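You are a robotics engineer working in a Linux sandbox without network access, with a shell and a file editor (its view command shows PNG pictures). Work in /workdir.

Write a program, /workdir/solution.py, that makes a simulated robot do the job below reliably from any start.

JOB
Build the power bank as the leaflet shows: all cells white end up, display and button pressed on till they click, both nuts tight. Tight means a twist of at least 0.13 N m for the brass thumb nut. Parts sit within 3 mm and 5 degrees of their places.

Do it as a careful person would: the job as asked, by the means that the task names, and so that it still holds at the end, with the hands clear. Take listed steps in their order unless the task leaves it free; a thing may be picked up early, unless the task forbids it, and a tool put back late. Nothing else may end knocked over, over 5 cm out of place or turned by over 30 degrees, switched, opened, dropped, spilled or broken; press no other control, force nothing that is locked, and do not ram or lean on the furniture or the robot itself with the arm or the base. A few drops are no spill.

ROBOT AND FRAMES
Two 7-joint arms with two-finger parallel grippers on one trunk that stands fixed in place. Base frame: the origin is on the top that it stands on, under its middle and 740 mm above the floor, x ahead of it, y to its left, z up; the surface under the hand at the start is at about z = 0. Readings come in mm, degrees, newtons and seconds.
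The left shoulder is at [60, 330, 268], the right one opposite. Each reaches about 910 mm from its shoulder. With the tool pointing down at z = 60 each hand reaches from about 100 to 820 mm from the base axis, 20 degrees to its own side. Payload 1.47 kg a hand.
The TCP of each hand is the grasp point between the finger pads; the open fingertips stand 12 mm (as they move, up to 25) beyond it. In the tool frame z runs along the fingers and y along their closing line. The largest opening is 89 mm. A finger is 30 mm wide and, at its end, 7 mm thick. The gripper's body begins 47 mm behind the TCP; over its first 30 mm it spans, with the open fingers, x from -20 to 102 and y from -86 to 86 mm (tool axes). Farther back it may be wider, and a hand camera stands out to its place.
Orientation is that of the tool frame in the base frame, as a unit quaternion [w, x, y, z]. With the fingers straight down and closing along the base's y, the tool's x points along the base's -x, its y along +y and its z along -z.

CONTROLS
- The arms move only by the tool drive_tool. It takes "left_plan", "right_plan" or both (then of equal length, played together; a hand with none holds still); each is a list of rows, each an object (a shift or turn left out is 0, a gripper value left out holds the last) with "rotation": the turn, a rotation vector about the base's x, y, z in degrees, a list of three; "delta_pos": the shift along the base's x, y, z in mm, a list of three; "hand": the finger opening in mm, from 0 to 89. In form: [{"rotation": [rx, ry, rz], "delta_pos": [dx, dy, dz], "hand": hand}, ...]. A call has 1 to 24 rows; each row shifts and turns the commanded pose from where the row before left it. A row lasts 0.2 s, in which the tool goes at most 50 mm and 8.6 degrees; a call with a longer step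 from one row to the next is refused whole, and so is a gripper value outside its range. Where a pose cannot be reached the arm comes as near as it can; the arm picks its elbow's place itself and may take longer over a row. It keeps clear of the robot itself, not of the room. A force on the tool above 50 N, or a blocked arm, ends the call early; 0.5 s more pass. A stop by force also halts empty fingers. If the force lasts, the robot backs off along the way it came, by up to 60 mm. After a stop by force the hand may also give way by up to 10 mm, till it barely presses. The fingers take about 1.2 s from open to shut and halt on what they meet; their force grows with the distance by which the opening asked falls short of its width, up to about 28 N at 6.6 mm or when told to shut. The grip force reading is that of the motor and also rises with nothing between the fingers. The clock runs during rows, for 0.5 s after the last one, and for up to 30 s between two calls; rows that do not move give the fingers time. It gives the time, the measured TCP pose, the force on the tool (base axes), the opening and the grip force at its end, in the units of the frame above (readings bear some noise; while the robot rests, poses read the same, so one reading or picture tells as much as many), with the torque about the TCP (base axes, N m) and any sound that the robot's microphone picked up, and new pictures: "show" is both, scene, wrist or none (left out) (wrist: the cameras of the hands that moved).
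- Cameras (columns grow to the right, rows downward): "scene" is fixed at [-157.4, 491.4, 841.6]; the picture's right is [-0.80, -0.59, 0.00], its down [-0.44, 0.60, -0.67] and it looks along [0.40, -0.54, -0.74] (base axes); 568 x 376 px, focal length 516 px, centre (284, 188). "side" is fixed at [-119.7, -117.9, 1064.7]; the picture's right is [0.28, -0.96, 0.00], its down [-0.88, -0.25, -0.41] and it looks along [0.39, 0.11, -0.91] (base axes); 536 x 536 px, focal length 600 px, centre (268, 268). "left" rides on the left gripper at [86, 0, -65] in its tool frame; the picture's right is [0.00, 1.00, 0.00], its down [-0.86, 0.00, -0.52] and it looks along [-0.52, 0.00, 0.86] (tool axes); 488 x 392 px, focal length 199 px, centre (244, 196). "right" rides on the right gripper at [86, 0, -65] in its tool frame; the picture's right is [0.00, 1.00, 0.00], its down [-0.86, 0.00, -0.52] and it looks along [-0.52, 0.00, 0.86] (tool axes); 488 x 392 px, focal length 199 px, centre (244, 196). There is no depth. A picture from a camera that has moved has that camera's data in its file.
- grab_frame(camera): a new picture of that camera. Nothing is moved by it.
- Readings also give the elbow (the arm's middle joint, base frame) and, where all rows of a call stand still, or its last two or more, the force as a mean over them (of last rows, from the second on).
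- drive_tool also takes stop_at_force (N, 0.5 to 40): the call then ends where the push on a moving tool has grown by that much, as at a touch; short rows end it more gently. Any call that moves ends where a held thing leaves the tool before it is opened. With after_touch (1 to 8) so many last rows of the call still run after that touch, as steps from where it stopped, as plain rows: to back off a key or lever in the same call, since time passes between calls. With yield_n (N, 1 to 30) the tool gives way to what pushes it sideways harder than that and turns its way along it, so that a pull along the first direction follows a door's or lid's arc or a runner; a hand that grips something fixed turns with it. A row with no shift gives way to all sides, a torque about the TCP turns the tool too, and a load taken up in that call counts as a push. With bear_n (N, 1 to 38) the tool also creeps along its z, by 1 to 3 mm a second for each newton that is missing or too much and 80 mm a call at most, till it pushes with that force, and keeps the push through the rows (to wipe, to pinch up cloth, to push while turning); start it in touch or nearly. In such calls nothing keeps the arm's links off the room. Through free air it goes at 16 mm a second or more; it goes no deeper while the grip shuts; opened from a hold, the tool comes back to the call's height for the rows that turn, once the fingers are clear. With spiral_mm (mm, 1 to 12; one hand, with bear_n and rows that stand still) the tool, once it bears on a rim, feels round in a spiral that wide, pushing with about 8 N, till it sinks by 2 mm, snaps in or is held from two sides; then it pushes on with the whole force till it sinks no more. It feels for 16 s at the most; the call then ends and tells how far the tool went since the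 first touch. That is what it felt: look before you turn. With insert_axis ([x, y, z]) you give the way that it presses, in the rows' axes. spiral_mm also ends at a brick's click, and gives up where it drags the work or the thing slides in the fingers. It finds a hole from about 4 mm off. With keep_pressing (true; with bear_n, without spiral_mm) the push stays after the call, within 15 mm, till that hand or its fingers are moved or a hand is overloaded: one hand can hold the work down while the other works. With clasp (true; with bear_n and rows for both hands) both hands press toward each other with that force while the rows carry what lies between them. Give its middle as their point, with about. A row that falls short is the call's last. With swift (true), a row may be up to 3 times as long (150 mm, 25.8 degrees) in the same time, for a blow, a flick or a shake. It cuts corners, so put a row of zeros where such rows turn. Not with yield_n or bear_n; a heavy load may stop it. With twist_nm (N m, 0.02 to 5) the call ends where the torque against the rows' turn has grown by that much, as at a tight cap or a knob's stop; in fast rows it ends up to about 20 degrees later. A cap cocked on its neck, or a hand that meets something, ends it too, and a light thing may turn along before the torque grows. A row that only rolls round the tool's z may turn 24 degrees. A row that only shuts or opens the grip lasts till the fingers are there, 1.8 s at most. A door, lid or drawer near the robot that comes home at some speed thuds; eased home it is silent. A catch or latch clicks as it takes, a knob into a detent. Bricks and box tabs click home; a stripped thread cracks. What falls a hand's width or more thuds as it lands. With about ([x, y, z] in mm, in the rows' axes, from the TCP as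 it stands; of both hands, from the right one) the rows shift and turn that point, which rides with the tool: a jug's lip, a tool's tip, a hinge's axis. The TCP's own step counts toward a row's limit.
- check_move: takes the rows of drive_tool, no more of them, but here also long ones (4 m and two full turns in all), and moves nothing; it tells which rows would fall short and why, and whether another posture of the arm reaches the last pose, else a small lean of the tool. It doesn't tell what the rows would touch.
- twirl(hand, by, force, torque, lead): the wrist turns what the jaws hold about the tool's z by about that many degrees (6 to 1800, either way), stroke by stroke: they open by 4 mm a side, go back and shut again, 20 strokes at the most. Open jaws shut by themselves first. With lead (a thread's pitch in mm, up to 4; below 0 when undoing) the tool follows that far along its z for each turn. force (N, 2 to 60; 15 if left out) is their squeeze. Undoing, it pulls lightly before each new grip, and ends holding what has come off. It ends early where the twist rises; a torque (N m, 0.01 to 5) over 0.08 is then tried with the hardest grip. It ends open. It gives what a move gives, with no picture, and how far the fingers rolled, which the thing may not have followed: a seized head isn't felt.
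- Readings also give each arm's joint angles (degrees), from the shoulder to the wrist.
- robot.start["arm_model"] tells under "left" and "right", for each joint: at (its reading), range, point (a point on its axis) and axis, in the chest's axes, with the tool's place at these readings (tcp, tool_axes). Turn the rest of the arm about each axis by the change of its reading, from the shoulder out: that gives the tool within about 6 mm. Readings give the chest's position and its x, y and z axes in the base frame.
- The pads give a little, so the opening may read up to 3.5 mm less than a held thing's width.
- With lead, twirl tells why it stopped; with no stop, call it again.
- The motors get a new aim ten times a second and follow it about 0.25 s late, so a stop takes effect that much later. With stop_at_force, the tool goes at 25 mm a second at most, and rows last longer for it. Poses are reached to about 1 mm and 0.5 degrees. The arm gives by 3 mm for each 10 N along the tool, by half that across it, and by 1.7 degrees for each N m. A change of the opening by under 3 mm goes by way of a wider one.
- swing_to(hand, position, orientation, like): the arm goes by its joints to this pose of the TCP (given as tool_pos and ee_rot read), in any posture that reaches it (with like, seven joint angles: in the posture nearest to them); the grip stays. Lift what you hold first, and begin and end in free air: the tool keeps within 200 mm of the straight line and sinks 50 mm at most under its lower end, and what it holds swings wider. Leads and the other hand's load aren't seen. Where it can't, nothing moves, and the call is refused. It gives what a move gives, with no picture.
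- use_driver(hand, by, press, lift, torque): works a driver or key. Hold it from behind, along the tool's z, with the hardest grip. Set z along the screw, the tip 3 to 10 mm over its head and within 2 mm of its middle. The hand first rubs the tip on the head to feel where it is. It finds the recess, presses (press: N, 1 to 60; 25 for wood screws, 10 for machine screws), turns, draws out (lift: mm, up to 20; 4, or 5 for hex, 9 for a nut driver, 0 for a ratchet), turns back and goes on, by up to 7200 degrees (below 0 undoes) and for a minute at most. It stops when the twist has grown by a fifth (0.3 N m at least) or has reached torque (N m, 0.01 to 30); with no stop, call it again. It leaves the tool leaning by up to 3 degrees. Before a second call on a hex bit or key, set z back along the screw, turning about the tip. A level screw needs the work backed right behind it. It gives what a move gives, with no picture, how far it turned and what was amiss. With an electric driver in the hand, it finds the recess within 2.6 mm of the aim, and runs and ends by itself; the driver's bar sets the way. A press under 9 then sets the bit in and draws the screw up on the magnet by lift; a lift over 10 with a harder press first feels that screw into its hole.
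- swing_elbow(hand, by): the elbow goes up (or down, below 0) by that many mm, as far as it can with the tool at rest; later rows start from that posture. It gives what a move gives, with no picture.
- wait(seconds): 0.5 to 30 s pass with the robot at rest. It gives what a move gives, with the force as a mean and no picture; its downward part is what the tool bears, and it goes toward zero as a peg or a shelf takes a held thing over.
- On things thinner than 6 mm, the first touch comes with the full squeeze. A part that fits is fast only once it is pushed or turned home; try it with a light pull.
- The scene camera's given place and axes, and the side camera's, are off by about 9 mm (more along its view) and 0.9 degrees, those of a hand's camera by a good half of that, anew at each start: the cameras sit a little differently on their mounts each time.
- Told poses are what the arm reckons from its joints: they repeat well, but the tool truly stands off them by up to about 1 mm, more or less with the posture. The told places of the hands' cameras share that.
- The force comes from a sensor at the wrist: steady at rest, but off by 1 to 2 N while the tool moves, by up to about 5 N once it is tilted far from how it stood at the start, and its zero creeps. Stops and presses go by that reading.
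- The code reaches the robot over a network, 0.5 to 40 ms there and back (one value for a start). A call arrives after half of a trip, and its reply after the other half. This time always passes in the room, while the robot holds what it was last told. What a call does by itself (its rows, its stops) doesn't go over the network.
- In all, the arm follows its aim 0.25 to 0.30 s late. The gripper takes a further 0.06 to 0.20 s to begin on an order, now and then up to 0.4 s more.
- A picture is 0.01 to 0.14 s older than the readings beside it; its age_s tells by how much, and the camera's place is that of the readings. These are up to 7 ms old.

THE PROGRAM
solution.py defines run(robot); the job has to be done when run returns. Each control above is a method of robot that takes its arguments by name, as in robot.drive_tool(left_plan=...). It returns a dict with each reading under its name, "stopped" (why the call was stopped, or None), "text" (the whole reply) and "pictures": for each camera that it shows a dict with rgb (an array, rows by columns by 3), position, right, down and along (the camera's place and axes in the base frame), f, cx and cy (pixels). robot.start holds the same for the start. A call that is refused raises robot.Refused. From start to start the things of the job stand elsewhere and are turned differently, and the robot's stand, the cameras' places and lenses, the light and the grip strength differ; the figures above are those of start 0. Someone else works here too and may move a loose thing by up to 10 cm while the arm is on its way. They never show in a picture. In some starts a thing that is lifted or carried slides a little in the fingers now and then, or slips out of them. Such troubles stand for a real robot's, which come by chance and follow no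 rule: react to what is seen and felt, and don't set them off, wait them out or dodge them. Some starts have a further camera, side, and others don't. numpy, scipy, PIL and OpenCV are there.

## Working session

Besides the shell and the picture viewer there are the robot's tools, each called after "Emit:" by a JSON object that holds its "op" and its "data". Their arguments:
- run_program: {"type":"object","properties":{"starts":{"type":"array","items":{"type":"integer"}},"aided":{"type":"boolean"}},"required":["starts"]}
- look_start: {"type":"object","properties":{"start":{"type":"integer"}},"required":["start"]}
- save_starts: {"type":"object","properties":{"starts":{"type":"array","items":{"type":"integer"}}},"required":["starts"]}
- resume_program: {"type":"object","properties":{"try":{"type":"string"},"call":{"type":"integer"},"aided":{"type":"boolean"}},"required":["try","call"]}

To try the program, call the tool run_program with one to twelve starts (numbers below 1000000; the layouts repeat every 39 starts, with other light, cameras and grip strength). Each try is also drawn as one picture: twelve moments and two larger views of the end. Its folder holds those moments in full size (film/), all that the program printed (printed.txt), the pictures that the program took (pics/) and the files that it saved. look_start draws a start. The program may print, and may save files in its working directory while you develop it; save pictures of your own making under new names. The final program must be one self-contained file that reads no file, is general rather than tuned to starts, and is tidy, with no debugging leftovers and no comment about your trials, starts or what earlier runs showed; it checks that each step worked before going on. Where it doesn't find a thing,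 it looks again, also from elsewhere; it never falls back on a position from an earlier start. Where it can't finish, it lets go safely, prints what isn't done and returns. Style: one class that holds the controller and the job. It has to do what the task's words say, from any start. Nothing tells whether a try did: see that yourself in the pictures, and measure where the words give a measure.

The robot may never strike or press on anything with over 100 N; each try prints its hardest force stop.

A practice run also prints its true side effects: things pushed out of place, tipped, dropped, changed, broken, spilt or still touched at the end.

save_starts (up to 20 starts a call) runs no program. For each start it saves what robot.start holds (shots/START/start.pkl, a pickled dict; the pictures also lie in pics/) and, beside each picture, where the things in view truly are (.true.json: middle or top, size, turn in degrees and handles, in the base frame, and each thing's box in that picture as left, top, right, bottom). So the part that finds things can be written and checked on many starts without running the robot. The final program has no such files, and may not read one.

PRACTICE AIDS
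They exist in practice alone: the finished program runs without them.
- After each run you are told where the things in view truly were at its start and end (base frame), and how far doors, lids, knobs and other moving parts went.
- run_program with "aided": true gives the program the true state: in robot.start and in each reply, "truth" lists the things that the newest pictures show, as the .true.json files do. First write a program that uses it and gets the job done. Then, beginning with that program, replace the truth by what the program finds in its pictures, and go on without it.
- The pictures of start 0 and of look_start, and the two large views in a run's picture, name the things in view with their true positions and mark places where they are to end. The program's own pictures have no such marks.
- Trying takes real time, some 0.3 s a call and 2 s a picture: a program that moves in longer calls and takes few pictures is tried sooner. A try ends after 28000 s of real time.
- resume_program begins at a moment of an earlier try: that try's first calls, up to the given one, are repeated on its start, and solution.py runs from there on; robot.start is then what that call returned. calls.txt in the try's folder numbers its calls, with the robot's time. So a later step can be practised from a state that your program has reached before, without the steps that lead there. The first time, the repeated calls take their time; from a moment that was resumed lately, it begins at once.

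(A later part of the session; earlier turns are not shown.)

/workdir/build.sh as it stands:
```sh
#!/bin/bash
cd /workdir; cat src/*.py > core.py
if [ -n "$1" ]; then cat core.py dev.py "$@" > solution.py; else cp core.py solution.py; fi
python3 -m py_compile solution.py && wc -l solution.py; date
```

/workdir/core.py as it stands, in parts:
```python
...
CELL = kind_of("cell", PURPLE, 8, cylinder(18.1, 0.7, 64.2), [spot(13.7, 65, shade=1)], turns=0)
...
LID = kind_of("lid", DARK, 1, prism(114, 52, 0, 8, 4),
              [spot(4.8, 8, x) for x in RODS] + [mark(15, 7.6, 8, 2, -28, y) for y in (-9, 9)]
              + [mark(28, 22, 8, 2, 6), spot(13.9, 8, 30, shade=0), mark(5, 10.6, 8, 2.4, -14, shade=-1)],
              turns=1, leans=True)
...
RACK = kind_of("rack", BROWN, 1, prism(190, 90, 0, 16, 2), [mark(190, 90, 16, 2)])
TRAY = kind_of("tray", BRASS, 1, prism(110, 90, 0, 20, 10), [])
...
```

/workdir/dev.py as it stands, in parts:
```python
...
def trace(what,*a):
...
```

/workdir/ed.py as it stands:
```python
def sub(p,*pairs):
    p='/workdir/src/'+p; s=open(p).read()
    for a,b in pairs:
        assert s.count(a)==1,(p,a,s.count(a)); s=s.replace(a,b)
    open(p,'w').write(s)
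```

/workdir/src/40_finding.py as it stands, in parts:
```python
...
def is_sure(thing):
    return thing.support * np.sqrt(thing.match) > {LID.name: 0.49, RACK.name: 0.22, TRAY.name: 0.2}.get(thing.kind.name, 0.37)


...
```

Emit:
{"op": "run_program", "data": {"starts": [0,1,3,4,7,9,11,12,18,19,21,35], "aided": true}}

```text
start 0: the program ran to its end; ended at 1757 s after 955 calls; force stops 0; side effects: none; picture: runs/037_start0/film.png
truly, at the start (base frame, mm): power bank base middle [273.0, 28.0, 54.0], turned 173.0 degrees; green contact plate middle [207.0, -165.0, 11.0], turned -82.0 degrees; black cell holder middle [221.0, -356.0, 12.0], turned -139.0 degrees; purple cell middle [341.0, 260.0, 33.0], turned -32.0 degrees; purple cell middle [255.0, 217.0, 33.0], turned -43.0 degrees; purple cell middle [255.0, 167.0, 33.0], turned 4.0 degrees; purple cell middle [404.0, -197.0, 33.0], turned -111.0 degrees; purple cell middle [41.0, 196.0, 33.0], turned 104.0 degrees; purple cell middle [205.0, 217.0, 33.0], turned 145.0 degrees; purple cell middle [205.0, 167.0, 33.0], turned -168.0 degrees; purple cell middle [145.0, -190.0, 33.0], turned 46.0 degrees; orange cell cap middle [310.0, -176.0, 7.0], turned 161.0 degrees; white spacer middle [112.0, 61.0, 5.0], turned -139.0 degrees; white spacer middle [95.0, -59.0, 5.0], turned 71.0 degrees; blue control board middle [312.0, 174.0, 12.0], turned -94.0 degrees; silver case middle [429.0, 14.0, 40.0], turned -78.0 degrees
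truly, at the end (base frame, mm): power bank base middle [272.0, 16.0, 54.0], turned 156.0 degrees; green contact plate middle [272.0, 16.0, 5.0], turned -24.0 degrees; black cell holder middle [272.0, 16.0, 20.0], turned 156.0 degrees; purple cell middle [306.0, 13.0, 40.0], turned -59.0 degrees; purple cell middle [239.0, 20.0, 40.0], turned -25.0 degrees; purple cell middle [296.0, -6.0, 40.0], turned -52.0 degrees; purple cell middle [277.0, 2.0, 40.0], turned -149.0 degrees; purple cell middle [248.0, 39.0, 40.0], turned 171.0 degrees; purple cell middle [267.0, 30.0, 40.0], turned 156.0 degrees; purple cell middle [286.0, 21.0, 40.0], turned 115.0 degrees; purple cell middle [258.0, 11.0, 40.0], turned 73.0 degrees; orange cell cap middle [272.0, 16.0, 68.0], turned 156.0 degrees; white spacer middle [229.0, 36.0, 80.0], turned -131.0 degrees; white spacer middle [315.0, -3.0, 80.0], turned 16.0 degrees; blue control board middle [272.0, 16.0, 92.0], turned 156.0 degrees; silver case middle [273.0, 17.0, 52.0], turned -24.0 degrees
Trouble: the hand fell short of its aim.
Trouble: the thumb nut is not where it was.
Trouble: the power bank is not where it was.
The power bank is built.

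start 1: the program ran to its end; ended at 1498 s after 839 calls; force stops 0; side effects: none; picture: runs/037_start1/film.png
truly, at the start (base frame, mm): power bank base middle [174.0, 30.0, 54.0], turned -13.0 degrees; green contact plate middle [179.0, -114.0, 7.0], turned -110.0 degrees; black cell holder middle [78.0, -120.0, 12.0], turned 104.0 degrees; purple cell middle [255.0, 268.0, 33.0], turned -90.0 degrees; purple cell middle [255.0, 217.0, 33.0], turned -43.0 degrees; purple cell middle [255.0, 168.0, 33.0], turned 4.0 degrees; purple cell middle [255.0, 117.0, 33.0], turned 51.0 degrees; purple cell middle [234.0, 313.0, 33.0], turned -74.0 degrees; purple cell middle [205.0, 217.0, 33.0], turned 145.0 degrees; purple cell middle [205.0, 168.0, 33.0], turned -168.0 degrees; purple cell middle [205.0, 117.0, 33.0], turned -121.0 degrees; orange cell cap middle [292.0, -183.0, 7.0], turned -71.0 degrees; white spacer middle [159.0, -215.0, 5.0], turned 158.0 degrees; white spacer middle [261.0, -38.0, 5.0], turned 45.0 degrees; blue control board middle [321.0, 249.0, 13.0], turned -83.0 degrees; silver case middle [393.0, 38.0, 40.0], turned 54.0 degrees
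truly, at the end (base frame, mm): power bank base middle [175.0, 30.0, 54.0], turned -17.0 degrees; green contact plate middle [176.0, 30.0, 5.0], turned -16.0 degrees; black cell holder middle [176.0, 31.0, 20.0], turned 164.0 degrees; purple cell middle [149.0, 50.0, 40.0], turned -53.0 degrees; purple cell middle [163.0, 23.0, 40.0], turned -100.0 degrees; purple cell middle [189.0, 38.0, 40.0], turned -51.0 degrees; purple cell middle [168.0, 43.0, 40.0], turned 20.0 degrees; purple cell middle [182.0, 18.0, 40.0], turned -71.0 degrees; purple cell middle [209.0, 32.0, 40.0], turned 156.0 degrees; purple cell middle [143.0, 30.0, 40.0], turned 131.0 degrees; purple cell middle [203.0, 12.0, 40.0], turned -121.0 degrees; orange cell cap middle [176.0, 31.0, 68.0], turned -16.0 degrees; white spacer middle [221.0, 17.0, 80.0], turned -144.0 degrees; white spacer middle [130.0, 44.0, 80.0], turned -4.0 degrees; blue control board middle [176.0, 31.0, 92.0], turned -17.0 degrees; silver case middle [176.0, 31.0, 52.0], turned 164.0 degrees
Trouble: stopped in row 2 (right hand): the held thing left the tool; the commanded pose is now the measured one.
Trouble: the display is not where it was.
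The power bank is built.

start 3: the program ran to its end; ended at 1397 s after 789 calls; force stops 0; side effects: none; picture: runs/037_start3/film.png
truly, at the start (base frame, mm): power bank base middle [245.0, -16.0, 54.0], turned 1.0 degrees; green contact plate middle [251.0, -206.0, 11.0], turned -89.0 degrees; black cell holder middle [240.0, -362.0, 12.0], turned -137.0 degrees; purple cell middle [467.0, 275.0, 33.0], turned -58.0 degrees; purple cell middle [305.0, 167.0, 33.0], turned -43.0 degrees; purple cell middle [439.0, 30.0, 33.0], turned 150.0 degrees; purple cell middle [357.0, -208.0, 33.0], turned 171.0 degrees; purple cell middle [248.0, 268.0, 33.0], turned -150.0 degrees; purple cell middle [255.0, 167.0, 33.0], turned 145.0 degrees; purple cell middle [255.0, 117.0, 33.0], turned -168.0 degrees; purple cell middle [255.0, 67.0, 33.0], turned -121.0 degrees; orange cell cap middle [358.0, -419.0, 7.0], turned 110.0 degrees; white spacer middle [344.0, -134.0, 5.0], turned -70.0 degrees; white spacer middle [392.0, -216.0, 5.0], turned 24.0 degrees; blue control board middle [130.0, 160.0, 7.0], turned -174.0 degrees; silver case middle [433.0, -62.0, 40.0], turned -33.0 degrees
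truly, at the end (base frame, mm): power bank base middle [245.0, -17.0, 54.0], turned -1.0 degrees; green contact plate middle [245.0, -18.0, 5.0], turned 0.0 degrees; black cell holder middle [245.0, -17.0, 20.0], turned 179.0 degrees; purple cell middle [276.0, -28.0, 40.0], turned -120.0 degrees; purple cell middle [277.0, -8.0, 40.0], turned -79.0 degrees; purple cell middle [234.0, -7.0, 40.0], turned 167.0 degrees; purple cell middle [256.0, -6.0, 40.0], turned -129.0 degrees; purple cell middle [214.0, -6.0, 40.0], turned -116.0 degrees; purple cell middle [234.0, -28.0, 40.0], turned 79.0 degrees; purple cell middle [255.0, -28.0, 40.0], turned -150.0 degrees; purple cell middle [213.0, -27.0, 40.0], turned -153.0 degrees; orange cell cap middle [245.0, -17.0, 68.0], turned 179.0 degrees; white spacer middle [293.0, -18.0, 80.0], turned -13.0 degrees; white spacer middle [198.0, -17.0, 80.0], turned 84.0 degrees; blue control board middle [245.0, -17.0, 92.0], turned 179.0 degrees; silver case middle [245.0, -17.0, 52.0], turned -1.0 degrees
The power bank is built.

start 4: the program ran to its end; ended at 1539 s after 839 calls; force stops 0; side effects: none; picture: runs/037_start4/film.png
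truly, at the start (base frame, mm): power bank base middle [213.0, -40.0, 54.0], turned -2.0 degrees; green contact plate middle [260.0, -158.0, 11.0], turned -88.0 degrees; black cell holder middle [167.0, -244.0, 12.0], turned 103.0 degrees; purple cell middle [305.0, 268.0, 33.0], turned -90.0 degrees; purple cell middle [305.0, 217.0, 33.0], turned -43.0 degrees; purple cell middle [305.0, 168.0, 33.0], turned 4.0 degrees; purple cell middle [317.0, 26.0, 33.0], turned 110.0 degrees; purple cell middle [181.0, 350.0, 33.0], turned -172.0 degrees; purple cell middle [255.0, 217.0, 33.0], turned 145.0 degrees; purple cell middle [255.0, 168.0, 33.0], turned -168.0 degrees; purple cell middle [255.0, 117.0, 33.0], turned -121.0 degrees; orange cell cap middle [384.0, -383.0, 7.0], turned -42.0 degrees; white spacer middle [239.0, -322.0, 5.0], turned 69.0 degrees; white spacer middle [309.0, -259.0, 5.0], turned -154.0 degrees; blue control board middle [369.0, -137.0, 7.0], turned -162.0 degrees; silver case middle [452.0, -11.0, 40.0], turned -95.0 degrees
truly, at the end (base frame, mm): power bank base middle [214.0, -42.0, 54.0], turned -6.0 degrees; green contact plate middle [214.0, -42.0, 5.0], turned -6.0 degrees; black cell holder middle [214.0, -42.0, 20.0], turned 175.0 degrees; purple cell middle [204.0, -30.0, 40.0], turned -40.0 degrees; purple cell middle [244.0, -55.0, 40.0], turned 1.0 degrees; purple cell middle [246.0, -34.0, 40.0], turned 73.0 degrees; purple cell middle [181.0, -49.0, 40.0], turned 98.0 degrees; purple cell middle [183.0, -29.0, 40.0], turned -112.0 degrees; purple cell middle [225.0, -32.0, 40.0], turned 123.0 degrees; purple cell middle [202.0, -51.0, 40.0], turned -155.0 degrees; purple cell middle [223.0, -53.0, 40.0], turned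 -135.0 degrees; orange cell cap middle [214.0, -42.0, 68.0], turned -5.0 degrees; white spacer middle [167.0, -37.0, 80.0], turned 63.0 degrees; white spacer middle [261.0, -47.0, 80.0], turned 173.0 degrees; blue control board middle [214.0, -42.0, 92.0], turned 174.0 degrees; silver case middle [214.0, -42.0, 52.0], turned 174.0 degrees
Trouble: stopped in row 5 (left hand): the held thing left the tool; the commanded pose is now the measured one.
The power bank is built.

start 7: the program ran to its end; ended at 1636 s after 900 calls; force stops 0; side effects: none; picture: runs/037_start7/film.png
truly, at the start (base frame, mm): power bank base middle [178.0, -112.0, 54.0], turned -74.0 degrees; green contact plate middle [249.0, -399.0, 11.0], turned -113.0 degrees; black cell holder middle [352.0, -183.0, 12.0], turned -102.0 degrees; purple cell middle [326.0, 70.0, 33.0], turned -92.0 degrees; purple cell middle [305.0, -33.0, 33.0], turned -43.0 degrees; purple cell middle [347.0, -93.0, 33.0], turned 94.0 degrees; purple cell middle [241.0, -226.0, 33.0], turned -156.0 degrees; purple cell middle [147.0, 11.0, 33.0], turned 5.0 degrees; purple cell middle [255.0, -33.0, 33.0], turned 145.0 degrees; purple cell middle [255.0, -83.0, 33.0], turned -168.0 degrees; purple cell middle [255.0, -133.0, 33.0], turned -121.0 degrees; orange cell cap middle [216.0, -284.0, 7.0], turned 174.0 degrees; white spacer middle [160.0, -635.0, 5.0], turned -84.0 degrees; white spacer middle [388.0, -509.0, 5.0], turned 6.0 degrees; blue control board middle [409.0, -46.0, 14.0], turned -83.0 degrees; silver case middle [448.0, -201.0, 40.0], turned -90.0 degrees
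truly, at the end (base frame, mm): power bank base middle [198.0, 78.0, 54.0], turned -157.0 degrees; green contact plate middle [198.0, 79.0, 5.0], turned -157.0 degrees; black cell holder middle [198.0, 79.0, 20.0], turned 23.0 degrees; purple cell middle [193.0, 66.0, 40.0], turned -9.0 degrees; purple cell middle [223.0, 101.0, 40.0], turned -33.0 degrees; purple cell middle [204.0, 93.0, 40.0], turned 150.0 degrees; purple cell middle [165.0, 76.0, 40.0], turned -176.0 degrees; purple cell middle [173.0, 57.0, 40.0], turned -32.0 degrees; purple cell middle [212.0, 74.0, 40.0], turned -175.0 degrees; purple cell middle [184.0, 85.0, 40.0], turned 177.0 degrees; purple cell middle [231.0, 82.0, 40.0], turned -146.0 degrees; orange cell cap middle [198.0, 79.0, 68.0], turned -157.0 degrees; white spacer middle [242.0, 97.0, 80.0], turned 135.0 degrees; blue control board middle [199.0, 78.0, 92.0], turned 23.0 degrees; silver case middle [198.0, 79.0, 52.0], turned 23.0 degrees; grey top plate middle [198.0, 79.0, 96.0], turned 23.0 degrees
Trouble: no clear way for the right arm.
Trouble: the button is not where it was.
The power bank is built.

start 9: the program ran to its end; ended at 922 s after 525 calls; force stops 0; side effects: none; picture: runs/037_start9/film.png
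truly, at the start (base frame, mm): power bank base middle [329.0, -81.0, 54.0], turned -93.0 degrees; green contact plate middle [241.0, -223.0, 10.0], turned -79.0 degrees; black cell holder middle [210.0, -384.0, 12.0], turned -90.0 degrees; purple cell middle [305.0, 218.0, 33.0], turned -90.0 degrees; purple cell middle [305.0, 167.0, 33.0], turned -43.0 degrees; purple cell middle [305.0, 118.0, 33.0], turned 4.0 degrees; purple cell middle [394.0, -117.0, 33.0], turned -166.0 degrees; purple cell middle [126.0, 261.0, 33.0], turned -174.0 degrees; purple cell middle [255.0, 167.0, 33.0], turned 145.0 degrees; purple cell middle [255.0, 118.0, 33.0], turned -168.0 degrees; purple cell middle [237.0, -33.0, 33.0], turned 99.0 degrees; orange cell cap middle [116.0, -157.0, 7.0], turned -33.0 degrees; white spacer middle [358.0, 13.0, 5.0], turned -86.0 degrees; white spacer middle [288.0, -413.0, 5.0], turned 129.0 degrees; blue control board middle [385.0, 192.0, 13.0], turned -102.0 degrees; silver case middle [139.0, -26.0, 40.0], turned 94.0 degrees
truly, at the end (base frame, mm): power bank base middle [330.0, -82.0, 54.0], turned -93.0 degrees; green contact plate middle [330.0, -82.0, 5.0], turned -93.0 degrees; black cell holder middle [330.0, -82.0, 20.0], turned -93.0 degrees; purple cell middle [319.0, -70.0, 40.0], turned -101.0 degrees; purple cell middle [318.0, -113.0, 40.0], turned -105.0 degrees; purple cell middle [340.0, -93.0, 40.0], turned 21.0 degrees; purple cell middle [339.0, -114.0, 40.0], turned -156.0 degrees; purple cell middle [126.0, 261.0, 33.0], turned -174.0 degrees; purple cell middle [343.0, -50.0, 40.0], turned 140.0 degrees; purple cell middle [322.0, -50.0, 40.0], turned 127.0 degrees; purple cell middle [341.0, -72.0, 40.0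], turned 142.0 degrees; orange cell cap middle [116.0, -157.0, 7.0], turned -33.0 degrees; white spacer middle [358.0, 13.0, 5.0], turned -86.0 degrees; white spacer middle [288.0, -413.0, 5.0], turned 129.0 degrees; blue control board middle [385.0, 192.0, 13.0], turned -102.0 degrees; silver case middle [139.0, -26.0, 40.0], turned 94.0 degrees
Trouble: something is in the way of the fingers.
Trouble: something is in the way of the fingers.
Trouble: something is in the way of the fingers.
Trouble: the hand fell short of its aim.
Trouble: the hand fell short of its aim.
Trouble: something is in the way of the fingers.
Trouble: the hand fell short of its aim.
Trouble: something is in the way of the fingers.
Trouble: the hand fell short of its aim.
Trouble: no clear way for the right arm.
Trouble: the hand fell short of its aim.
Not done: cell, cell cap, spacer, control board, button, display, case, lid, thumb nut.

start 11: the program ran to its end; ended at 1306 s after 815 calls; force stops 0; side effects: none; picture: runs/037_start11/film.png
truly, at the start (base frame, mm): power bank base middle [181.0, 13.0, 54.0], turned -171.0 degrees; green contact plate middle [197.0, -111.0, 3.0], turned -85.0 degrees; black cell holder middle [419.0, -252.0, 12.0], turned -166.0 degrees; purple cell middle [305.0, 217.0, 33.0], turned -90.0 degrees; purple cell middle [305.0, 167.0, 33.0], turned -43.0 degrees; purple cell middle [337.0, 110.0, 33.0], turned 13.0 degrees; purple cell middle [313.0, -170.0, 33.0], turned 113.0 degrees; purple cell middle [292.0, 255.0, 33.0], turned 84.0 degrees; purple cell middle [255.0, 167.0, 33.0], turned 145.0 degrees; purple cell middle [255.0, 117.0, 33.0], turned -168.0 degrees; purple cell middle [280.0, -11.0, 33.0], turned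 96.0 degrees; orange cell cap middle [584.0, -335.0, 7.0], turned -37.0 degrees; white spacer middle [253.0, -70.0, 5.0], turned -12.0 degrees; white spacer middle [270.0, -137.0, 5.0], turned -68.0 degrees; blue control board middle [388.0, 130.0, 15.0], turned -92.0 degrees; silver case middle [368.0, -11.0, 40.0], turned -55.0 degrees
truly, at the end (base frame, mm): power bank base middle [182.0, 13.0, 54.0], turned -171.0 degrees; green contact plate middle [182.0, 13.0, 5.0], turned 10.0 degrees; black cell holder middle [182.0, 12.0, 20.0], turned -171.0 degrees; purple cell middle [170.0, 21.0, 40.0], turned -41.0 degrees; purple cell middle [212.0, 27.0, 40.0], turned -70.0 degrees; purple cell middle [174.0, 0.0, 40.0], turned 89.0 degrees; purple cell middle [191.0, 25.0, 40.0], turned -178.0 degrees; purple cell middle [216.0, 8.0, 40.0], turned 121.0 degrees; purple cell middle [195.0, 3.0, 40.0], turned 170.0 degrees; purple cell middle [149.0, 17.0, 40.0], turned -147.0 degrees; purple cell middle [153.0, -4.0, 40.0], turned 93.0 degrees; orange cell cap middle [182.0, 12.0, 68.0], turned 9.0 degrees; white spacer middle [229.0, 20.0, 80.0], turned -45.0 degrees; white spacer middle [135.0, 4.0, 80.0], turned -43.0 degrees; blue control board middle [182.0, 12.0, 92.0], turned -170.0 degrees; silver case middle [368.0, -11.0, 40.0], turned -55.0 degrees
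Trouble: the contact plate is not where it was.
Trouble: no clear way for the left arm.
Trouble: no clear way for the left arm.
Trouble: no clear way for the left arm.
Trouble: no clear way for the right arm.
Trouble: stopped (right hand): the arm was blocked; the commanded pose is now the measured one.
Trouble: no clear way for the left arm.
Trouble: no clear way for the right arm.
Trouble: no clear way for the left arm.
Trouble: no clear way for the left arm.
Trouble: no clear way for the right arm.
Not done: button, display, case, lid, thumb nut.

start 12: the program ran to its end; ended at 1681 s after 894 calls; force stops 0; side effects: none; picture: runs/037_start12/film.png
truly, at the start (base frame, mm): power bank base middle [134.0, 103.0, 54.0], turned -112.0 degrees; green contact plate middle [316.0, -195.0, 3.0], turned -85.0 degrees; black cell holder middle [400.0, -143.0, 12.0], turned 93.0 degrees; purple cell middle [305.0, 267.0, 33.0], turned -90.0 degrees; purple cell middle [305.0, 217.0, 33.0], turned -43.0 degrees; purple cell middle [305.0, 167.0, 33.0], turned 4.0 degrees; purple cell middle [304.0, 62.0, 33.0], turned -83.0 degrees; purple cell middle [196.0, 239.0, 33.0], turned 95.0 degrees; purple cell middle [255.0, 217.0, 33.0], turned 145.0 degrees; purple cell middle [255.0, 167.0, 33.0], turned -168.0 degrees; purple cell middle [255.0, 117.0, 33.0], turned -121.0 degrees; orange cell cap middle [361.0, -417.0, 7.0], turned -44.0 degrees; white spacer middle [71.0, -96.0, 5.0], turned 15.0 degrees; white spacer middle [560.0, -235.0, 5.0], turned -49.0 degrees; blue control board middle [379.0, 274.0, 11.0], turned -61.0 degrees; silver case middle [432.0, 10.0, 40.0], turned 138.0 degrees
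truly, at the end (base frame, mm): power bank base middle [179.0, -33.0, 54.0], turned -122.0 degrees; green contact plate middle [179.0, -34.0, 5.0], turned -122.0 degrees; black cell holder middle [179.0, -34.0, 20.0], turned 58.0 degrees; purple cell middle [154.0, -55.0, 40.0], turned -92.0 degrees; purple cell middle [183.0, -48.0, 40.0], turned -105.0 degrees; purple cell middle [172.0, -66.0, 40.0], turned -30.0 degrees; purple cell middle [187.0, -2.0, 40.0], turned -99.0 degrees; purple cell middle [194.0, -30.0, 40.0], turned 27.0 degrees; purple cell middle [205.0, -13.0, 40.0], turned -175.0 degrees; purple cell middle [176.0, -20.0, 40.0], turned 157.0 degrees; purple cell middle [165.0, -38.0, 40.0], turned -137.0 degrees; orange cell cap middle [179.0, -34.0, 68.0], turned -122.0 degrees; white spacer middle [154.0, -73.0, 80.0], turned 43.0 degrees; blue control board middle [179.0, -34.0, 92.0], turned -122.0 degrees; silver case middle [179.0, -34.0, 52.0], turned 58.0 degrees; grey top plate middle [179.0, -34.0, 96.0], turned -122.0 degrees
The power bank is built.

start 18: the program ran to its end; ended at 2063 s after 1126 calls; force stops 0; side effects: none; picture: runs/037_start18/film.png
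truly, at the start (base frame, mm): power bank base middle [284.0, -481.0, 54.0], turned -147.0 degrees; green contact plate middle [219.0, -637.0, 3.0], turned -83.0 degrees; black cell holder middle [105.0, -697.0, 12.0], turned -29.0 degrees; purple cell middle [305.0, -182.0, 33.0], turned -90.0 degrees; purple cell middle [305.0, -233.0, 33.0], turned -43.0 degrees; purple cell middle [305.0, -282.0, 33.0], turned 4.0 degrees; purple cell middle [362.0, -340.0, 33.0], turned -96.0 degrees; purple cell middle [139.0, -252.0, 33.0], turned 61.0 degrees; purple cell middle [255.0, -233.0, 33.0], turned 145.0 degrees; purple cell middle [255.0, -282.0, 33.0], turned -168.0 degrees; purple cell middle [145.0, -400.0, 33.0], turned -156.0 degrees; orange cell cap middle [352.0, -667.0, 7.0], turned -55.0 degrees; white spacer middle [178.0, -521.0, 5.0], turned -150.0 degrees; white spacer middle [326.0, -761.0, 5.0], turned 62.0 degrees; blue control board middle [457.0, -484.0, 7.0], turned 59.0 degrees; silver case middle [116.0, -536.0, 40.0], turned 102.0 degrees
truly, at the end (base frame, mm): power bank base middle [171.0, -30.0, 54.0], turned -91.0 degrees; green contact plate middle [172.0, -30.0, 5.0], turned 89.0 degrees; black cell holder middle [171.0, -30.0, 20.0], turned 89.0 degrees; purple cell middle [181.0, -41.0, 40.0], turned -102.0 degrees; purple cell middle [160.0, -62.0, 40.0], turned -19.0 degrees; purple cell middle [161.0, -41.0, 40.0], turned -11.0 degrees; purple cell middle [182.0, -20.0, 40.0], turned -45.0 degrees; purple cell middle [183.0, 2.0, 40.0], turned 113.0 degrees; purple cell middle [161.0, 1.0, 40.0], turned -159.0 degrees; purple cell middle [181.0, -62.0, 40.0], turned 160.0 degrees; purple cell middle [161.0, -19.0, 40.0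], turned -75.0 degrees; orange cell cap middle [172.0, -30.0, 68.0], turned 89.0 degrees; white spacer middle [171.0, -77.0, 80.0], turned -16.0 degrees; white spacer middle [172.0, 18.0, 80.0], turned 121.0 degrees; blue control board middle [171.0, -30.0, 92.0], turned 89.0 degrees; silver case middle [172.0, -29.0, 52.0], turned -91.0 degrees
Trouble: stopped in row 2 (right hand): the held thing left the tool; the commanded pose is now the measured one.
Trouble: something is in the way of the fingers.
Trouble: something is in the way of the fingers.
Trouble: the hand fell short of its aim.
Trouble: stopped in row 5 (right hand): the held thing left the tool; the commanded pose is now the measured one.
Trouble: stopped in row 3 (right hand): the held thing left the tool; the commanded pose is now the measured one.
The power bank is built.

start 19: the program ran to its end; ended at 329 s after 156 calls; force stops 0; side effects: none; picture: runs/037_start19/film.png
truly, at the start (base frame, mm): power bank base middle [173.0, -352.0, 54.0], turned 102.0 degrees; green contact plate middle [294.0, -416.0, 7.0], turned -57.0 degrees; black cell holder middle [133.0, -487.0, 12.0], turned 153.0 degrees; purple cell middle [305.0, 18.0, 33.0], turned -90.0 degrees; purple cell middle [305.0, -33.0, 33.0], turned -43.0 degrees; purple cell middle [305.0, -82.0, 33.0], turned 4.0 degrees; purple cell middle [450.0, -145.0, 33.0], turned -125.0 degrees; purple cell middle [131.0, 42.0, 33.0], turned -167.0 degrees; purple cell middle [255.0, -33.0, 33.0], turned 145.0 degrees; purple cell middle [255.0, -82.0, 33.0], turned -168.0 degrees; purple cell middle [255.0, -133.0, 33.0], turned -121.0 degrees; orange cell cap middle [307.0, -570.0, 7.0], turned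 74.0 degrees; white spacer middle [281.0, -295.0, 5.0], turned -107.0 degrees; white spacer middle [402.0, -514.0, 5.0], turned 114.0 degrees; blue control board middle [388.0, -69.0, 15.0], turned -92.0 degrees; silver case middle [462.0, -273.0, 40.0], turned 130.0 degrees
truly, at the end (base frame, mm): power bank base middle [173.0, -352.0, 54.0], turned 102.0 degrees; green contact plate middle [294.0, -416.0, 7.0], turned -57.0 degrees; black cell holder middle [211.0, 80.0, 12.0], turned -150.0 degrees; purple cell middle [305.0, 18.0, 33.0], turned -90.0 degrees; purple cell middle [305.0, -33.0, 33.0], turned -43.0 degrees; purple cell middle [305.0, -82.0, 33.0], turned 4.0 degrees; purple cell middle [450.0, -145.0, 33.0], turned -125.0 degrees; purple cell middle [131.0, 42.0, 33.0], turned -167.0 degrees; purple cell middle [255.0, -33.0, 33.0], turned 145.0 degrees; purple cell middle [255.0, -82.0, 33.0], turned -168.0 degrees; purple cell middle [255.0, -133.0, 33.0], turned -121.0 degrees; orange cell cap middle [421.0, 40.0, 7.0], turned -165.0 degrees; white spacer middle [298.0, -242.0, 5.0], turned -107.0 degrees; blue control board middle [388.0, -69.0, 15.0], turned -92.0 degrees; silver case middle [462.0, -273.0, 40.0], turned 130.0 degrees; grey top plate middle [492.0, -48.0, 12.0], turned -88.0 degrees
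Trouble: the spacer is not where it was.
Trouble: no contact plate is within reach.
Trouble: no contact plate is within reach.
Trouble: no contact plate is within reach.
Trouble: no contact plate is within reach.
Trouble: no contact plate is within reach.
Trouble: no contact plate is within reach.
Not done: contact plate, cell holder, cell, cell cap, spacer, control board, button, display, case, lid, thumb nut.

start 21: the program ran to its end; ended at 1248 s after 772 calls; force stops 0; side effects: none; picture: runs/037_start21/film.png
truly, at the start (base frame, mm): power bank base middle [259.0, -363.0, 54.0], turned -35.0 degrees; green contact plate middle [219.0, -571.0, 11.0], turned -60.0 degrees; black cell holder middle [-24.0, -591.0, 12.0], turned -111.0 degrees; purple cell middle [255.0, -132.0, 33.0], turned -90.0 degrees; purple cell middle [255.0, -183.0, 33.0], turned -43.0 degrees; purple cell middle [255.0, -232.0, 33.0], turned 4.0 degrees; purple cell middle [291.0, -454.0, 33.0], turned -31.0 degrees; purple cell middle [263.0, -35.0, 33.0], turned 71.0 degrees; purple cell middle [205.0, -183.0, 33.0], turned 145.0 degrees; purple cell middle [205.0, -232.0, 33.0], turned -168.0 degrees; purple cell middle [92.0, -451.0, 33.0], turned 147.0 degrees; orange cell cap middle [9.0, -461.0, 7.0], turned 81.0 degrees; white spacer middle [363.0, -633.0, 5.0], turned 176.0 degrees; white spacer middle [138.0, -469.0, 5.0], turned -148.0 degrees; blue control board middle [333.0, -216.0, 15.0], turned -97.0 degrees; silver case middle [407.0, -332.0, 40.0], turned 177.0 degrees
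truly, at the end (base frame, mm): power bank base middle [390.0, 182.0, 54.0], turned 90.0 degrees; green contact plate middle [389.0, 182.0, 5.0], turned 90.0 degrees; black cell holder middle [390.0, 182.0, 20.0], turned -90.0 degrees; purple cell middle [400.0, 214.0, 40.0], turned -31.0 degrees; purple cell middle [380.0, 192.0, 40.0], turned -70.0 degrees; purple cell middle [401.0, 151.0, 40.0], turned 34.0 degrees; purple cell middle [401.0, 193.0, 40.0], turned 143.0 degrees; purple cell middle [380.0, 151.0, 40.0], turned 59.0 degrees; purple cell middle [380.0, 171.0, 40.0], turned -143.0 degrees; purple cell middle [400.0, 172.0, 40.0], turned -108.0 degrees; orange cell cap middle [390.0, 182.0, 68.0], turned 90.0 degrees; white spacer middle [390.0, 135.0, 80.0], turned -32.0 degrees; blue control board middle [390.0, 183.0, 92.0], turned -90.0 degrees; silver case middle [390.0, 183.0, 52.0], turned -90.0 degrees; grey top plate middle [438.0, -179.0, 9.0], turned -85.0 degrees; charge display middle [390.0, 177.0, 94.0], turned 90.0 degrees
Trouble: no lid is within reach.
Trouble: no lid is within reach.
Trouble: no lid is within reach.
Trouble: no lid is within reach.
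Trouble: no lid is within reach.
Trouble: no lid is within reach.
Trouble: no lid is within reach.
Trouble: no lid is within reach.
Trouble: no lid is within reach.
Trouble: no lid is within reach.
Not done: lid, thumb nut.

start 35: the program ran to its end; ended at 1159 s after 768 calls; force stops 0; side effects: none; picture: runs/037_start35/film.png
truly, at the start (base frame, mm): power bank base middle [249.0, -32.0, 54.0], turned -96.0 degrees; green contact plate middle [297.0, -191.0, 7.0], turned -104.0 degrees; black cell holder middle [390.0, -236.0, 12.0], turned -114.0 degrees; purple cell middle [305.0, 217.0, 33.0], turned -90.0 degrees; purple cell middle [349.0, 192.0, 33.0], turned -6.0 degrees; purple cell middle [305.0, 117.0, 33.0], turned 4.0 degrees; purple cell middle [399.0, -109.0, 33.0], turned -115.0 degrees; purple cell middle [255.0, 217.0, 33.0], turned 98.0 degrees; purple cell middle [339.0, 155.0, 33.0], turned -159.0 degrees; purple cell middle [255.0, 117.0, 33.0], turned -168.0 degrees; purple cell middle [179.0, 45.0, 33.0], turned 90.0 degrees; orange cell cap middle [617.0, -329.0, 7.0], turned 180.0 degrees; white spacer middle [500.0, -388.0, 5.0], turned 156.0 degrees; white spacer middle [40.0, -244.0, 5.0], turned -94.0 degrees; blue control board middle [152.0, 190.0, 7.0], turned -41.0 degrees; silver case middle [440.0, 2.0, 40.0], turned 100.0 degrees
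truly, at the end (base frame, mm): power bank base middle [250.0, -32.0, 54.0], turned -96.0 degrees; green contact plate middle [250.0, -32.0, 5.0], turned -96.0 degrees; black cell holder middle [250.0, -31.0, 20.0], turned -96.0 degrees; purple cell middle [264.0, -1.0, 40.0], turned -43.0 degrees; purple cell middle [239.0, -41.0, 40.0], turned -82.0 degrees; purple cell middle [260.0, -43.0, 40.0], turned 52.0 degrees; purple cell middle [243.0, 1.0, 40.0], turned -125.0 degrees; purple cell middle [241.0, -20.0, 40.0], turned 113.0 degrees; purple cell middle [236.0, -61.0, 40.0], turned 100.0 degrees; purple cell middle [262.0, -22.0, 40.0], turned -160.0 degrees; purple cell middle [258.0, -64.0, 40.0], turned 101.0 degrees; orange cell cap middle [250.0, -32.0, 68.0], turned -96.0 degrees; white spacer middle [255.0, 15.0, 80.0], turned -136.0 degrees; white spacer middle [40.0, -244.0, 5.0], turned -94.0 degrees; blue control board middle [152.0, 190.0, 7.0], turned -41.0 degrees; silver case middle [440.0, 2.0, 40.0], turned 100.0 degrees
Trouble: something is in the way of the fingers.
Trouble: something is in the way of the fingers.
Trouble: the cell cap is not where it was.
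Trouble: no clear way for the left arm.
Trouble: no clear way for the left arm.
Trouble: no clear way for the left arm.
Trouble: no clear way for the left arm.
Trouble: no clear way for the left arm.
Trouble: no clear way for the left arm.
Trouble: no clear way for the left arm.
Trouble: no clear way for the left arm.
Trouble: no clear way for the left arm.
Trouble: no clear way for the left arm.
Not done: spacer, control board, button, display, case, lid, thumb nut.
```

```bash
cd /workdir && export OMP_NUM_THREADS=1 && python3 - <<'E'
from ed import sub
sub('40_finding.py',("""    return thing.support * np.sqrt(thing.match) > {LID.name: 0.49, RACK.name: 0.22, TRAY.name: 0.2}.get(thing.kind.name, 0.37)
""","""    least = {LID.name: 0.49, CELL.name: 0.29, RACK.name: 0.22, TRAY.name: 0.2}.get(thing.kind.name, 0.37)
    return thing.support * np.sqrt(thing.match) > least
"""))
E
./build.sh; for s in 9; do echo "=== $s"; awk '/checkpoint/{buf=""} {buf=buf"\n"$0} END{print buf}' runs/037_start$s/trace.txt | cut -c1-200 | head -70; done
```

```text
1750 solution.py
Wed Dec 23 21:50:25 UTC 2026
=== 9

== checkpoint cell call 519 t 910.3
!! Not done: cell, cell cap, spacer, control board, button, display, case, lid, thumb nut.
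end 525 921.6 cpu 249
```

```bash
cd /workdir && for s in 11 35; do echo "=== $s"; grep -v '^  found' runs/037_start$s/trace.txt | tail -75 | cut -c1-180 | grep -v -e '^  load' -e '^  assembly' | awk '{k=$1$2; if(k=="REFUSED"){n++; if(n>12) next}; print}' | head -60; done
```

```text
=== 11
  REFUSED 684 swing_to it found no way there; nothing moved [61. 58. 22. 46. 15. 87. 73.]
  REFUSED 686 swing_to it found no way there; nothing moved [61. 58. 22. 46. 15. 87. 73.]
  REFUSED 688 swing_to it found no way there; nothing moved [61. 58. 22. 46. 15. 87. 73.]
  REFUSED 690 swing_to it found no way there; nothing moved [61. 58. 22. 46. 15. 87. 73.]
!! Trouble: no clear way for the left arm.
  plan button right 22.79 20.2 35.0 [ 280. -110.]
  REFUSED 697 swing_to it found no way there; nothing moved [-24. -48.  -4. 167.   7.  95.  17.]
  REFUSED 699 swing_to it found no way there; nothing moved [-24. -48.  -4. 167.   7.  95.  17.]
  REFUSED 701 swing_to it found no way there; nothing moved [-24. -48.  -4. 167.   7.  95.  17.]
  REFUSED 703 swing_to it found no way there; nothing moved [-24. -48.  -4. 167.   7.  95.  17.]
  REFUSED 705 swing_to it found no way there; nothing moved [-24. -48.  -4. 167.   7.  95.  17.]
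  REFUSED 707 swing_to it found no way there; nothing moved [-24. -48.  -4. 167.   7.  95.  17.]
  REFUSED 709 swing_to it found no way there; nothing moved [-24. -48.  -4. 167.   7.  95.  17.]
  REFUSED 711 swing_to it found no way there; nothing moved [-24. -48.  -4. 167.   7.  95.  17.]
!! Trouble: no clear way for the right arm.
  plan button left 27.39 20.2 35.0 [ 280. -110.]
  OFF 714 [132. -40.  -9.  40.  12. 105.  18.] [109. -34.  -9.  50.  10.  97.  17.]
  STOP 714 swing_to stopped (right hand): the arm was blocked; the commanded pose is now the measured one
  extra 714 {'the right forearm leant on something, up to 32 N': ''}
!! Trouble: stopped (right hand): the arm was blocked; the commanded pose is now the measured one.
  extra 715 {'the right forearm leant on something, up to 8 N': ''}
  plan button left 29.62 20.2 35.0 [ 280. -110.]
  extra 716 {'the right forearm leant on something, up to 6 N': ''}
  REFUSED 719 swing_to it found no way there; nothing moved [61. 58. 22. 46. 15. 87. 73.]
  REFUSED 721 swing_to it found no way there; nothing moved [61. 58. 22. 46. 15. 87. 73.]
  REFUSED 723 swing_to it found no way there; nothing moved [61. 58. 22. 46. 15. 87. 73.]
  REFUSED 725 swing_to it found no way there; nothing moved [61. 58. 22. 46. 15. 87. 73.]
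  REFUSED 727 swing_to it found no way there; nothing moved [61. 58. 22. 46. 15. 87. 73.]
  REFUSED 729 swing_to it found no way there; nothing moved [61. 58. 22. 46. 15. 87. 73.]
  REFUSED 731 swing_to it found no way there; nothing moved [61. 58. 22. 46. 15. 87. 73.]
  REFUSED 733 swing_to it found no way there; nothing moved [61. 58. 22. 46. 15. 87. 73.]
!! Trouble: no clear way for the left arm.
  plan button right 30.79 20.2 35.0 [ 280. -110.]
  REFUSED 740 swing_to it found no way there; nothing moved [-24. -48.  -4. 167.   7.  95.  17.]
  REFUSED 742 swing_to it found no way there; nothing moved [-24. -48.  -4. 167.   7.  95.  17.]
  REFUSED 744 swing_to it found no way there; nothing moved [-24. -48.  -4. 167.   7.  95.  17.]
  REFUSED 746 swing_to it found no way there; nothing moved [-24. -48.  -4. 167.   7.  95.  17.]
  REFUSED 748 swing_to it found no way there; nothing moved [-24. -48.  -4. 167.   7.  95.  17.]
  REFUSED 750 swing_to it found no way there; nothing moved [-24. -48.  -4. 167.   7.  95.  17.]
  REFUSED 752 swing_to it found no way there; nothing moved [-24. -48.  -4. 167.   7.  95.  17.]
  REFUSED 754 swing_to it found no way there; nothing moved [-24. -48.  -4. 167.   7.  95.  17.]
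!! Trouble: no clear way for the right arm.
  plan button left 35.36 20.2 35.0 [ 280. -110.]
  REFUSED 761 swing_to it found no way there; nothing moved [69. 30.  7. 95. 40. 44. 93.]
  REFUSED 763 swing_to it found no way there; nothing moved [69. 30.  7. 95. 40. 44. 93.]
  REFUSED 765 swing_to it found no way there; nothing moved [69. 30.  7. 95. 40. 44. 93.]
  REFUSED 767 swing_to it found no way there; nothing moved [69. 30.  7. 95. 40. 44. 93.]
  REFUSED 769 swing_to it found no way there; nothing moved [69. 30.  7. 95. 40. 44. 93.]
  REFUSED 771 swing_to it found no way there; nothing moved [69. 30.  7. 95. 40. 44. 93.]
  REFUSED 773 swing_to it found no way there; nothing moved [69. 30.  7. 95. 40. 44. 93.]
  REFUSED 775 swing_to it found no way there; nothing moved [69. 30.  7. 95. 40. 44. 93.]
!! Trouble: no clear way for the left arm.
  plan button left 35.98 20.2 35.0 [ 280. -110.]
  REFUSED 777 swing_to it found no way there; nothing moved [61. 58. 22. 46. 15. 87. 73.]
  REFUSED 779 swing_to it found no way there; nothing moved [61. 58. 22. 46. 15. 87. 73.]
  REFUSED 781 swing_to it found no way there; nothing moved [61. 58. 22. 46. 15. 87. 73.]
  REFUSED 783 swing_to it found no way there; nothing moved [61. 58. 22. 46. 15. 87. 73.]
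  REFUSED 785 swing_to it found no way there; nothing moved [61. 58. 22. 46. 15. 87. 73.]
  REFUSED 787 swing_to it found no way there; nothing moved [61. 58. 22. 46. 15. 87. 73.]
  REFUSED 789 swing_to it found no way there; nothing moved [61. 58. 22. 46. 15. 87. 73.]
=== 35
  REFUSED 649 swing_to it found no way there; nothing moved [ 95.  10.  -5. 126.  55.  22. 101.]
!! Trouble: no clear way for the left arm.
  plan spacer left 28.33 21 35.0 [330. -30.]
  REFUSED 651 swing_to it found no way there; nothing moved [ 81.  10.  10. 126.  51.  20. 104.]
  REFUSED 653 swing_to it found no way there; nothing moved [ 81.  10.  10. 126.  51.  20. 104.]
  REFUSED 655 swing_to it found no way there; nothing moved [ 81.  10.  10. 126.  51.  20. 104.]
  REFUSED 657 swing_to it found no way there; nothing moved [ 81.  10.  10. 126.  51.  20. 104.]
  REFUSED 659 swing_to it found no way there; nothing moved [ 81.  10.  10. 126.  51.  20. 104.]
  REFUSED 661 swing_to it found no way there; nothing moved [ 81.  10.  10. 126.  51.  20. 104.]
  REFUSED 663 swing_to it found no way there; nothing moved [ 81.  10.  10. 126.  51.  20. 104.]
  REFUSED 665 swing_to it found no way there; nothing moved [ 81.  10.  10. 126.  51.  20. 104.]
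!! Trouble: no clear way for the left arm.
  plan spacer left 31.67 21 35.0 [170. -60.]
  REFUSED 668 swing_to it found no way there; nothing moved [  86.   10.    4.  129.  -51.   11. -118.]
  REFUSED 670 swing_to it found no way there; nothing moved [  86.   10.    4.  129.  -51.   11. -118.]
  REFUSED 672 swing_to it found no way there; nothing moved [  86.   10.    4.  129.  -51.   11. -118.]
  REFUSED 674 swing_to it found no way there; nothing moved [  86.   10.    4.  129.  -51.   11. -118.]
  REFUSED 676 swing_to it found no way there; nothing moved [  86.   10.    4.  129.  -51.   11. -118.]
  REFUSED 678 swing_to it found no way there; nothing moved [  86.   10.    4.  129.  -51.   11. -118.]
  REFUSED 680 swing_to it found no way there; nothing moved [  86.   10.    4.  129.  -51.   11. -118.]
  REFUSED 682 swing_to it found no way there; nothing moved [  86.   10.    4.  129.  -51.   11. -118.]
!! Trouble: no clear way for the left arm.
  plan spacer left 36.05 21 35.0 [170. -60.]
  REFUSED 684 swing_to it found no way there; nothing moved [  86.   10.    4.  129.  -51.   11. -118.]
  REFUSED 686 swing_to it found no way there; nothing moved [  86.   10.    4.  129.  -51.   11. -118.]
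  REFUSED 688 swing_to it found no way there; nothing moved [  86.   10.    4.  129.  -51.   11. -118.]
  REFUSED 690 swing_to it found no way there; nothing moved [  86.   10.    4.  129.  -51.   11. -118.]
  REFUSED 692 swing_to it found no way there; nothing moved [  86.   10.    4.  129.  -51.   11. -118.]
  REFUSED 694 swing_to it found no way there; nothing moved [  86.   10.    4.  129.  -51.   11. -118.]
  REFUSED 696 swing_to it found no way there; nothing moved [  86.   10.    4.  129.  -51.   11. -118.]
  REFUSED 698 swing_to it found no way there; nothing moved [  86.   10.    4.  129.  -51.   11. -118.]
!! Trouble: no clear way for the left arm.
  plan spacer left 38.89 21 35.0 [330. -80.]
  REFUSED 701 swing_to it found no way there; nothing moved [ 95.  10.  -5. 126.  55.  22. 101.]
  REFUSED 703 swing_to it found no way there; nothing moved [ 95.  10.  -5. 126.  55.  22. 101.]
  REFUSED 705 swing_to it found no way there; nothing moved [ 95.  10.  -5. 126.  55.  22. 101.]
  REFUSED 707 swing_to it found no way there; nothing moved [ 95.  10.  -5. 126.  55.  22. 101.]
  REFUSED 709 swing_to it found no way there; nothing moved [ 95.  10.  -5. 126.  55.  22. 101.]
  REFUSED 711 swing_to it found no way there; nothing moved [ 95.  10.  -5. 126.  55.  22. 101.]
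  REFUSED 713 swing_to it found no way there; nothing moved [ 95.  10.  -5. 126.  55.  22. 101.]
  REFUSED 715 swing_to it found no way there; nothing moved [ 95.  10.  -5. 126.  55.  22. 101.]
!! Trouble: no clear way for the left arm.
  plan spacer left 44.06 21 35.0 [330. -80.]
  REFUSED 717 swing_to it found no way there; nothing moved [ 95.  10.  -5. 126.  55.  22. 101.]
  REFUSED 719 swing_to it found no way there; nothing moved [ 95.  10.  -5. 126.  55.  22. 101.]
  REFUSED 721 swing_to it found no way there; nothing moved [ 95.  10.  -5. 126.  55.  22. 101.]
  REFUSED 723 swing_to it found no way there; nothing moved [ 95.  10.  -5. 126.  55.  22. 101.]
  REFUSED 725 swing_to it found no way there; nothing moved [ 95.  10.  -5. 126.  55.  22. 101.]
  REFUSED 727 swing_to it found no way there; nothing moved [ 95.  10.  -5. 126.  55.  22. 101.]
  REFUSED 729 swing_to it found no way there; nothing moved [ 95.  10.  -5. 126.  55.  22. 101.]
  REFUSED 731 swing_to it found no way there; nothing moved [ 95.  10.  -5. 126.  55.  22. 101.]
!! Trouble: no clear way for the left arm.
  plan spacer left 47.73 21 35.0 [170. -60.]
  REFUSED 734 swing_to it found no way there; nothing moved [  86.   10.    4.  129.  -51.   11. -118.]
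  REFUSED 736 swing_to it found no way there; nothing moved [  86.   10.    4.  129.  -51.   11. -118.]
  REFUSED 738 swing_to it found no way there; nothing moved [  86.   10.    4.  129.  -51.   11. -118.]
  REFUSED 740 swing_to it found no way there; nothing moved [  86.   10.    4.  129.  -51.   11. -118.]
  REFUSED 742 swing_to it found no way there; nothing moved [  86.   10.    4.  129.  -51.   11. -118.]
  REFUSED 744 swing_to it found no way there; nothing moved [  86.   10.    4.  129.  -51.   11. -118.]
  REFUSED 746 swing_to it found no way there; nothing moved [  86.   10.    4.  129.  -51.   11. -118.]
```

```bash
cd /workdir && cat > tr.sh <<'E'
#!/bin/bash
# compact trace: tr.sh RUN from-pattern lines
grep -v -e '^  load' -e '^  assembly' -e '^  lower' runs/$1/trace.txt | awk -v p="$2" 'f||$0~p{f=1;print}' | awk '{k=substr($0,index($0,"[")); if($1=="REFUSED"&&k==last) next; last=k; print}' | sed -e 's/swing_to it found no way there; nothing moved//' -e 's/; the commanded pose is now the measured one//' | cut -c1-170 | head -${3:-60}
E
chmod +x tr.sh; grep -n -e '^---' runs/037_start9/trace.txt | tail -2; ./tr.sh 037_start9 '^--- cell 3[3-9]' 60; ./tr.sh 037_start11 '^--- button' 14;  ./tr.sh 037_start35 '^--- spacer 6' 12; grep '^---' runs/037_start35/trace.txt | tail -2
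```

```text
177:--- cell 341 535.8 cpu 75
194:--- cell 372 574.7 cpu 79
--- cell 341 535.8 cpu 75
  plan cell right 5.07 27.2 0.0 None
  refit cell (305.1 217.7 0.3 y-2.2 t0.0) [-0.07 0.09 0.02|0.00 0.00 -0.00] 0.67/56
  refit cell (305.1 217.6 0.2 y-2.2 t0.0) [0.03 -0.14 -0.03|0.00 0.00 0.00] 0.70/127
  grip -1.34 17.9 [-0.2 -0.1  0.5]
(-0.1 -0.2)  lower 27 26.65 [-0.3 -0.1 -0.1]
  seated cell (320.1 -70.3 8.7 y161.8 t0.0) [0.12 -0.03 0.71|0.03 0.03 0.00] 0.66/52
== checkpoint cell call 372 t 574.7
--- cell 372 574.7 cpu 79
  plan cell right 10.05 27.2 35.0 [420. -10.]
  refit cell (126.2 261.8 -0.1 y-1.8 t0.0) [0.11 -0.10 -0.10|0.00 0.00 0.00] 0.71/97
  refit cell (126.1 261.8 -0.1 y-1.8 t0.0) [-0.12 0.06 -0.02|0.00 0.00 0.00] 0.77/193
!! Trouble: something is in the way of the fingers.
  plan cell right 11.59 27.2 35.0 [420. -50.]
  refit cell (126.4 261.5 -0.2 y-1.8 t0.0) [0.28 -0.27 -0.11|0.00 0.00 0.00] 0.72/98
  refit cell (126.2 261.6 0.0 y-1.8 t0.0) [-0.19 0.04 0.29|0.00 0.00 0.00] 0.67/193
!! Trouble: something is in the way of the fingers.
  plan cell right 13.88 27.2 42.0 [420. -10.]
  refit cell (126.3 261.6 -0.0 y-1.8 t0.0) [0.08 -0.03 -0.09|0.00 0.00 -0.00] 0.72/97
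  refit cell (126.2 261.5 -0.0 y-1.8 t0.0) [-0.08 -0.07 0.03|0.00 0.00 -0.00] 0.75/192
!! Trouble: the hand fell short of its aim.
  plan cell right 13.23 27.2 25.0 [420. -10.]
  REFUSED 412  [70. 30.  6. 82. 22. 76. 70.]
  refit cell (126.5 261.5 -0.1 y-1.8 t0.0) [0.33 0.07 -0.08|0.00 0.00 -0.00] 0.67/92
  refit cell (126.3 261.4 -0.1 y-1.8 t0.0) [-0.25 -0.11 -0.04|0.00 0.00 -0.00] 0.63/190
!! Trouble: the hand fell short of its aim.
  plan cell right 17.64 27.2 35.0 [420. -10.]
  refit cell (126.0 261.5 -0.3 y-1.8 t0.0) [-0.32 0.05 -0.14|0.00 0.00 0.00] 0.72/98
  refit cell (125.9 261.7 -0.3 y-1.8 t0.0) [-0.06 0.18 -0.05|0.00 0.00 0.00] 0.75/193
!! Trouble: something is in the way of the fingers.
  plan cell right 18.44 27.2 42.0 [420. -50.]
  OFF 450 [  83.    6.   -3.  128.  -52.    5. -123.] [ 87.  15. -10. 123. -87.   1. -88.]
  refit cell (126.1 261.9 -0.3 y-1.8 t0.0) [0.12 0.19 -0.00|0.00 0.00 0.00] 0.67/97
  refit cell (126.5 261.9 -0.3 y-1.8 t0.0) [0.41 0.05 0.07|0.00 0.00 -0.00] 0.64/192
!! Trouble: the hand fell short of its aim.
  plan cell left 22.79 27.2 42.0 [ 240. -100.]
  refit cell (126.5 261.8 -0.3 y-1.8 t0.0) [0.00 -0.10 -0.03|0.00 0.00 0.00] 0.77/97
  refit cell (126.5 261.7 -0.1 y-1.8 t0.0) [0.05 -0.13 0.23|0.00 0.00 -0.00] 0.76/192
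!! Trouble: something is in the way of the fingers.
  plan cell left 22.63 27.2 42.0 [420. -10.]
  refit cell (126.2 261.5 -0.0 y-1.8 t0.0) [-0.26 -0.21 0.03|0.00 0.00 0.00] 0.67/97
  refit cell (126.3 261.5 0.1 y-1.8 t0.0) [0.04 0.00 0.15|0.00 0.00 -0.00] 0.72/192
!! Trouble: the hand fell short of its aim.
  plan cell right 24.82 27.2 25.0 [420. -10.]
  REFUSED 496  [70. 30.  6. 82. 22. 76. 70.]
!! Trouble: no clear way for the right arm.
  plan cell right 21.27 27.2 25.0 [420. -10.]
  refit cell (126.1 261.4 0.0 y-1.8 t0.0) [-0.13 -0.06 -0.10|0.00 0.00 0.00] 0.68/92
  refit cell (126.0 261.6 -0.2 y-1.8 t0.0) [-0.15 0.22 -0.20|0.00 0.00 0.00] 0.69/190
!! Trouble: the hand fell short of its aim.
== checkpoint cell call 519 t 910.3
!! Not done: cell, cell cap, spacer, control board, button, display, case, lid, thumb nut.
end 525 921.6 cpu 249
--- button 641 976.2 cpu 113
  plan button left 13.97 20.2 35.0 [ 280. -110.]
  REFUSED 643  [68. 57.  6. 46. 28. 89. 68.]
!! Trouble: no clear way for the left arm.
  plan button left 18.92 20.2 35.0 [ 280. -110.]
  REFUSED 660  [78. 30. -4. 94. 47. 47. 89.]
!! Trouble: no clear way for the left arm.
  plan button left 19.57 20.2 35.0 [ 280. -110.]
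  REFUSED 676  [61. 58. 22. 46. 15. 87. 73.]
!! Trouble: no clear way for the left arm.
  plan button right 22.79 20.2 35.0 [ 280. -110.]
  REFUSED 697  [-24. -48.  -4. 167.   7.  95.  17.]
!! Trouble: no clear way for the right arm.
  plan button left 27.39 20.2 35.0 [ 280. -110.]
--- spacer 561 861.8 cpu 107
--- spacer 594 905.2 cpu 109
```

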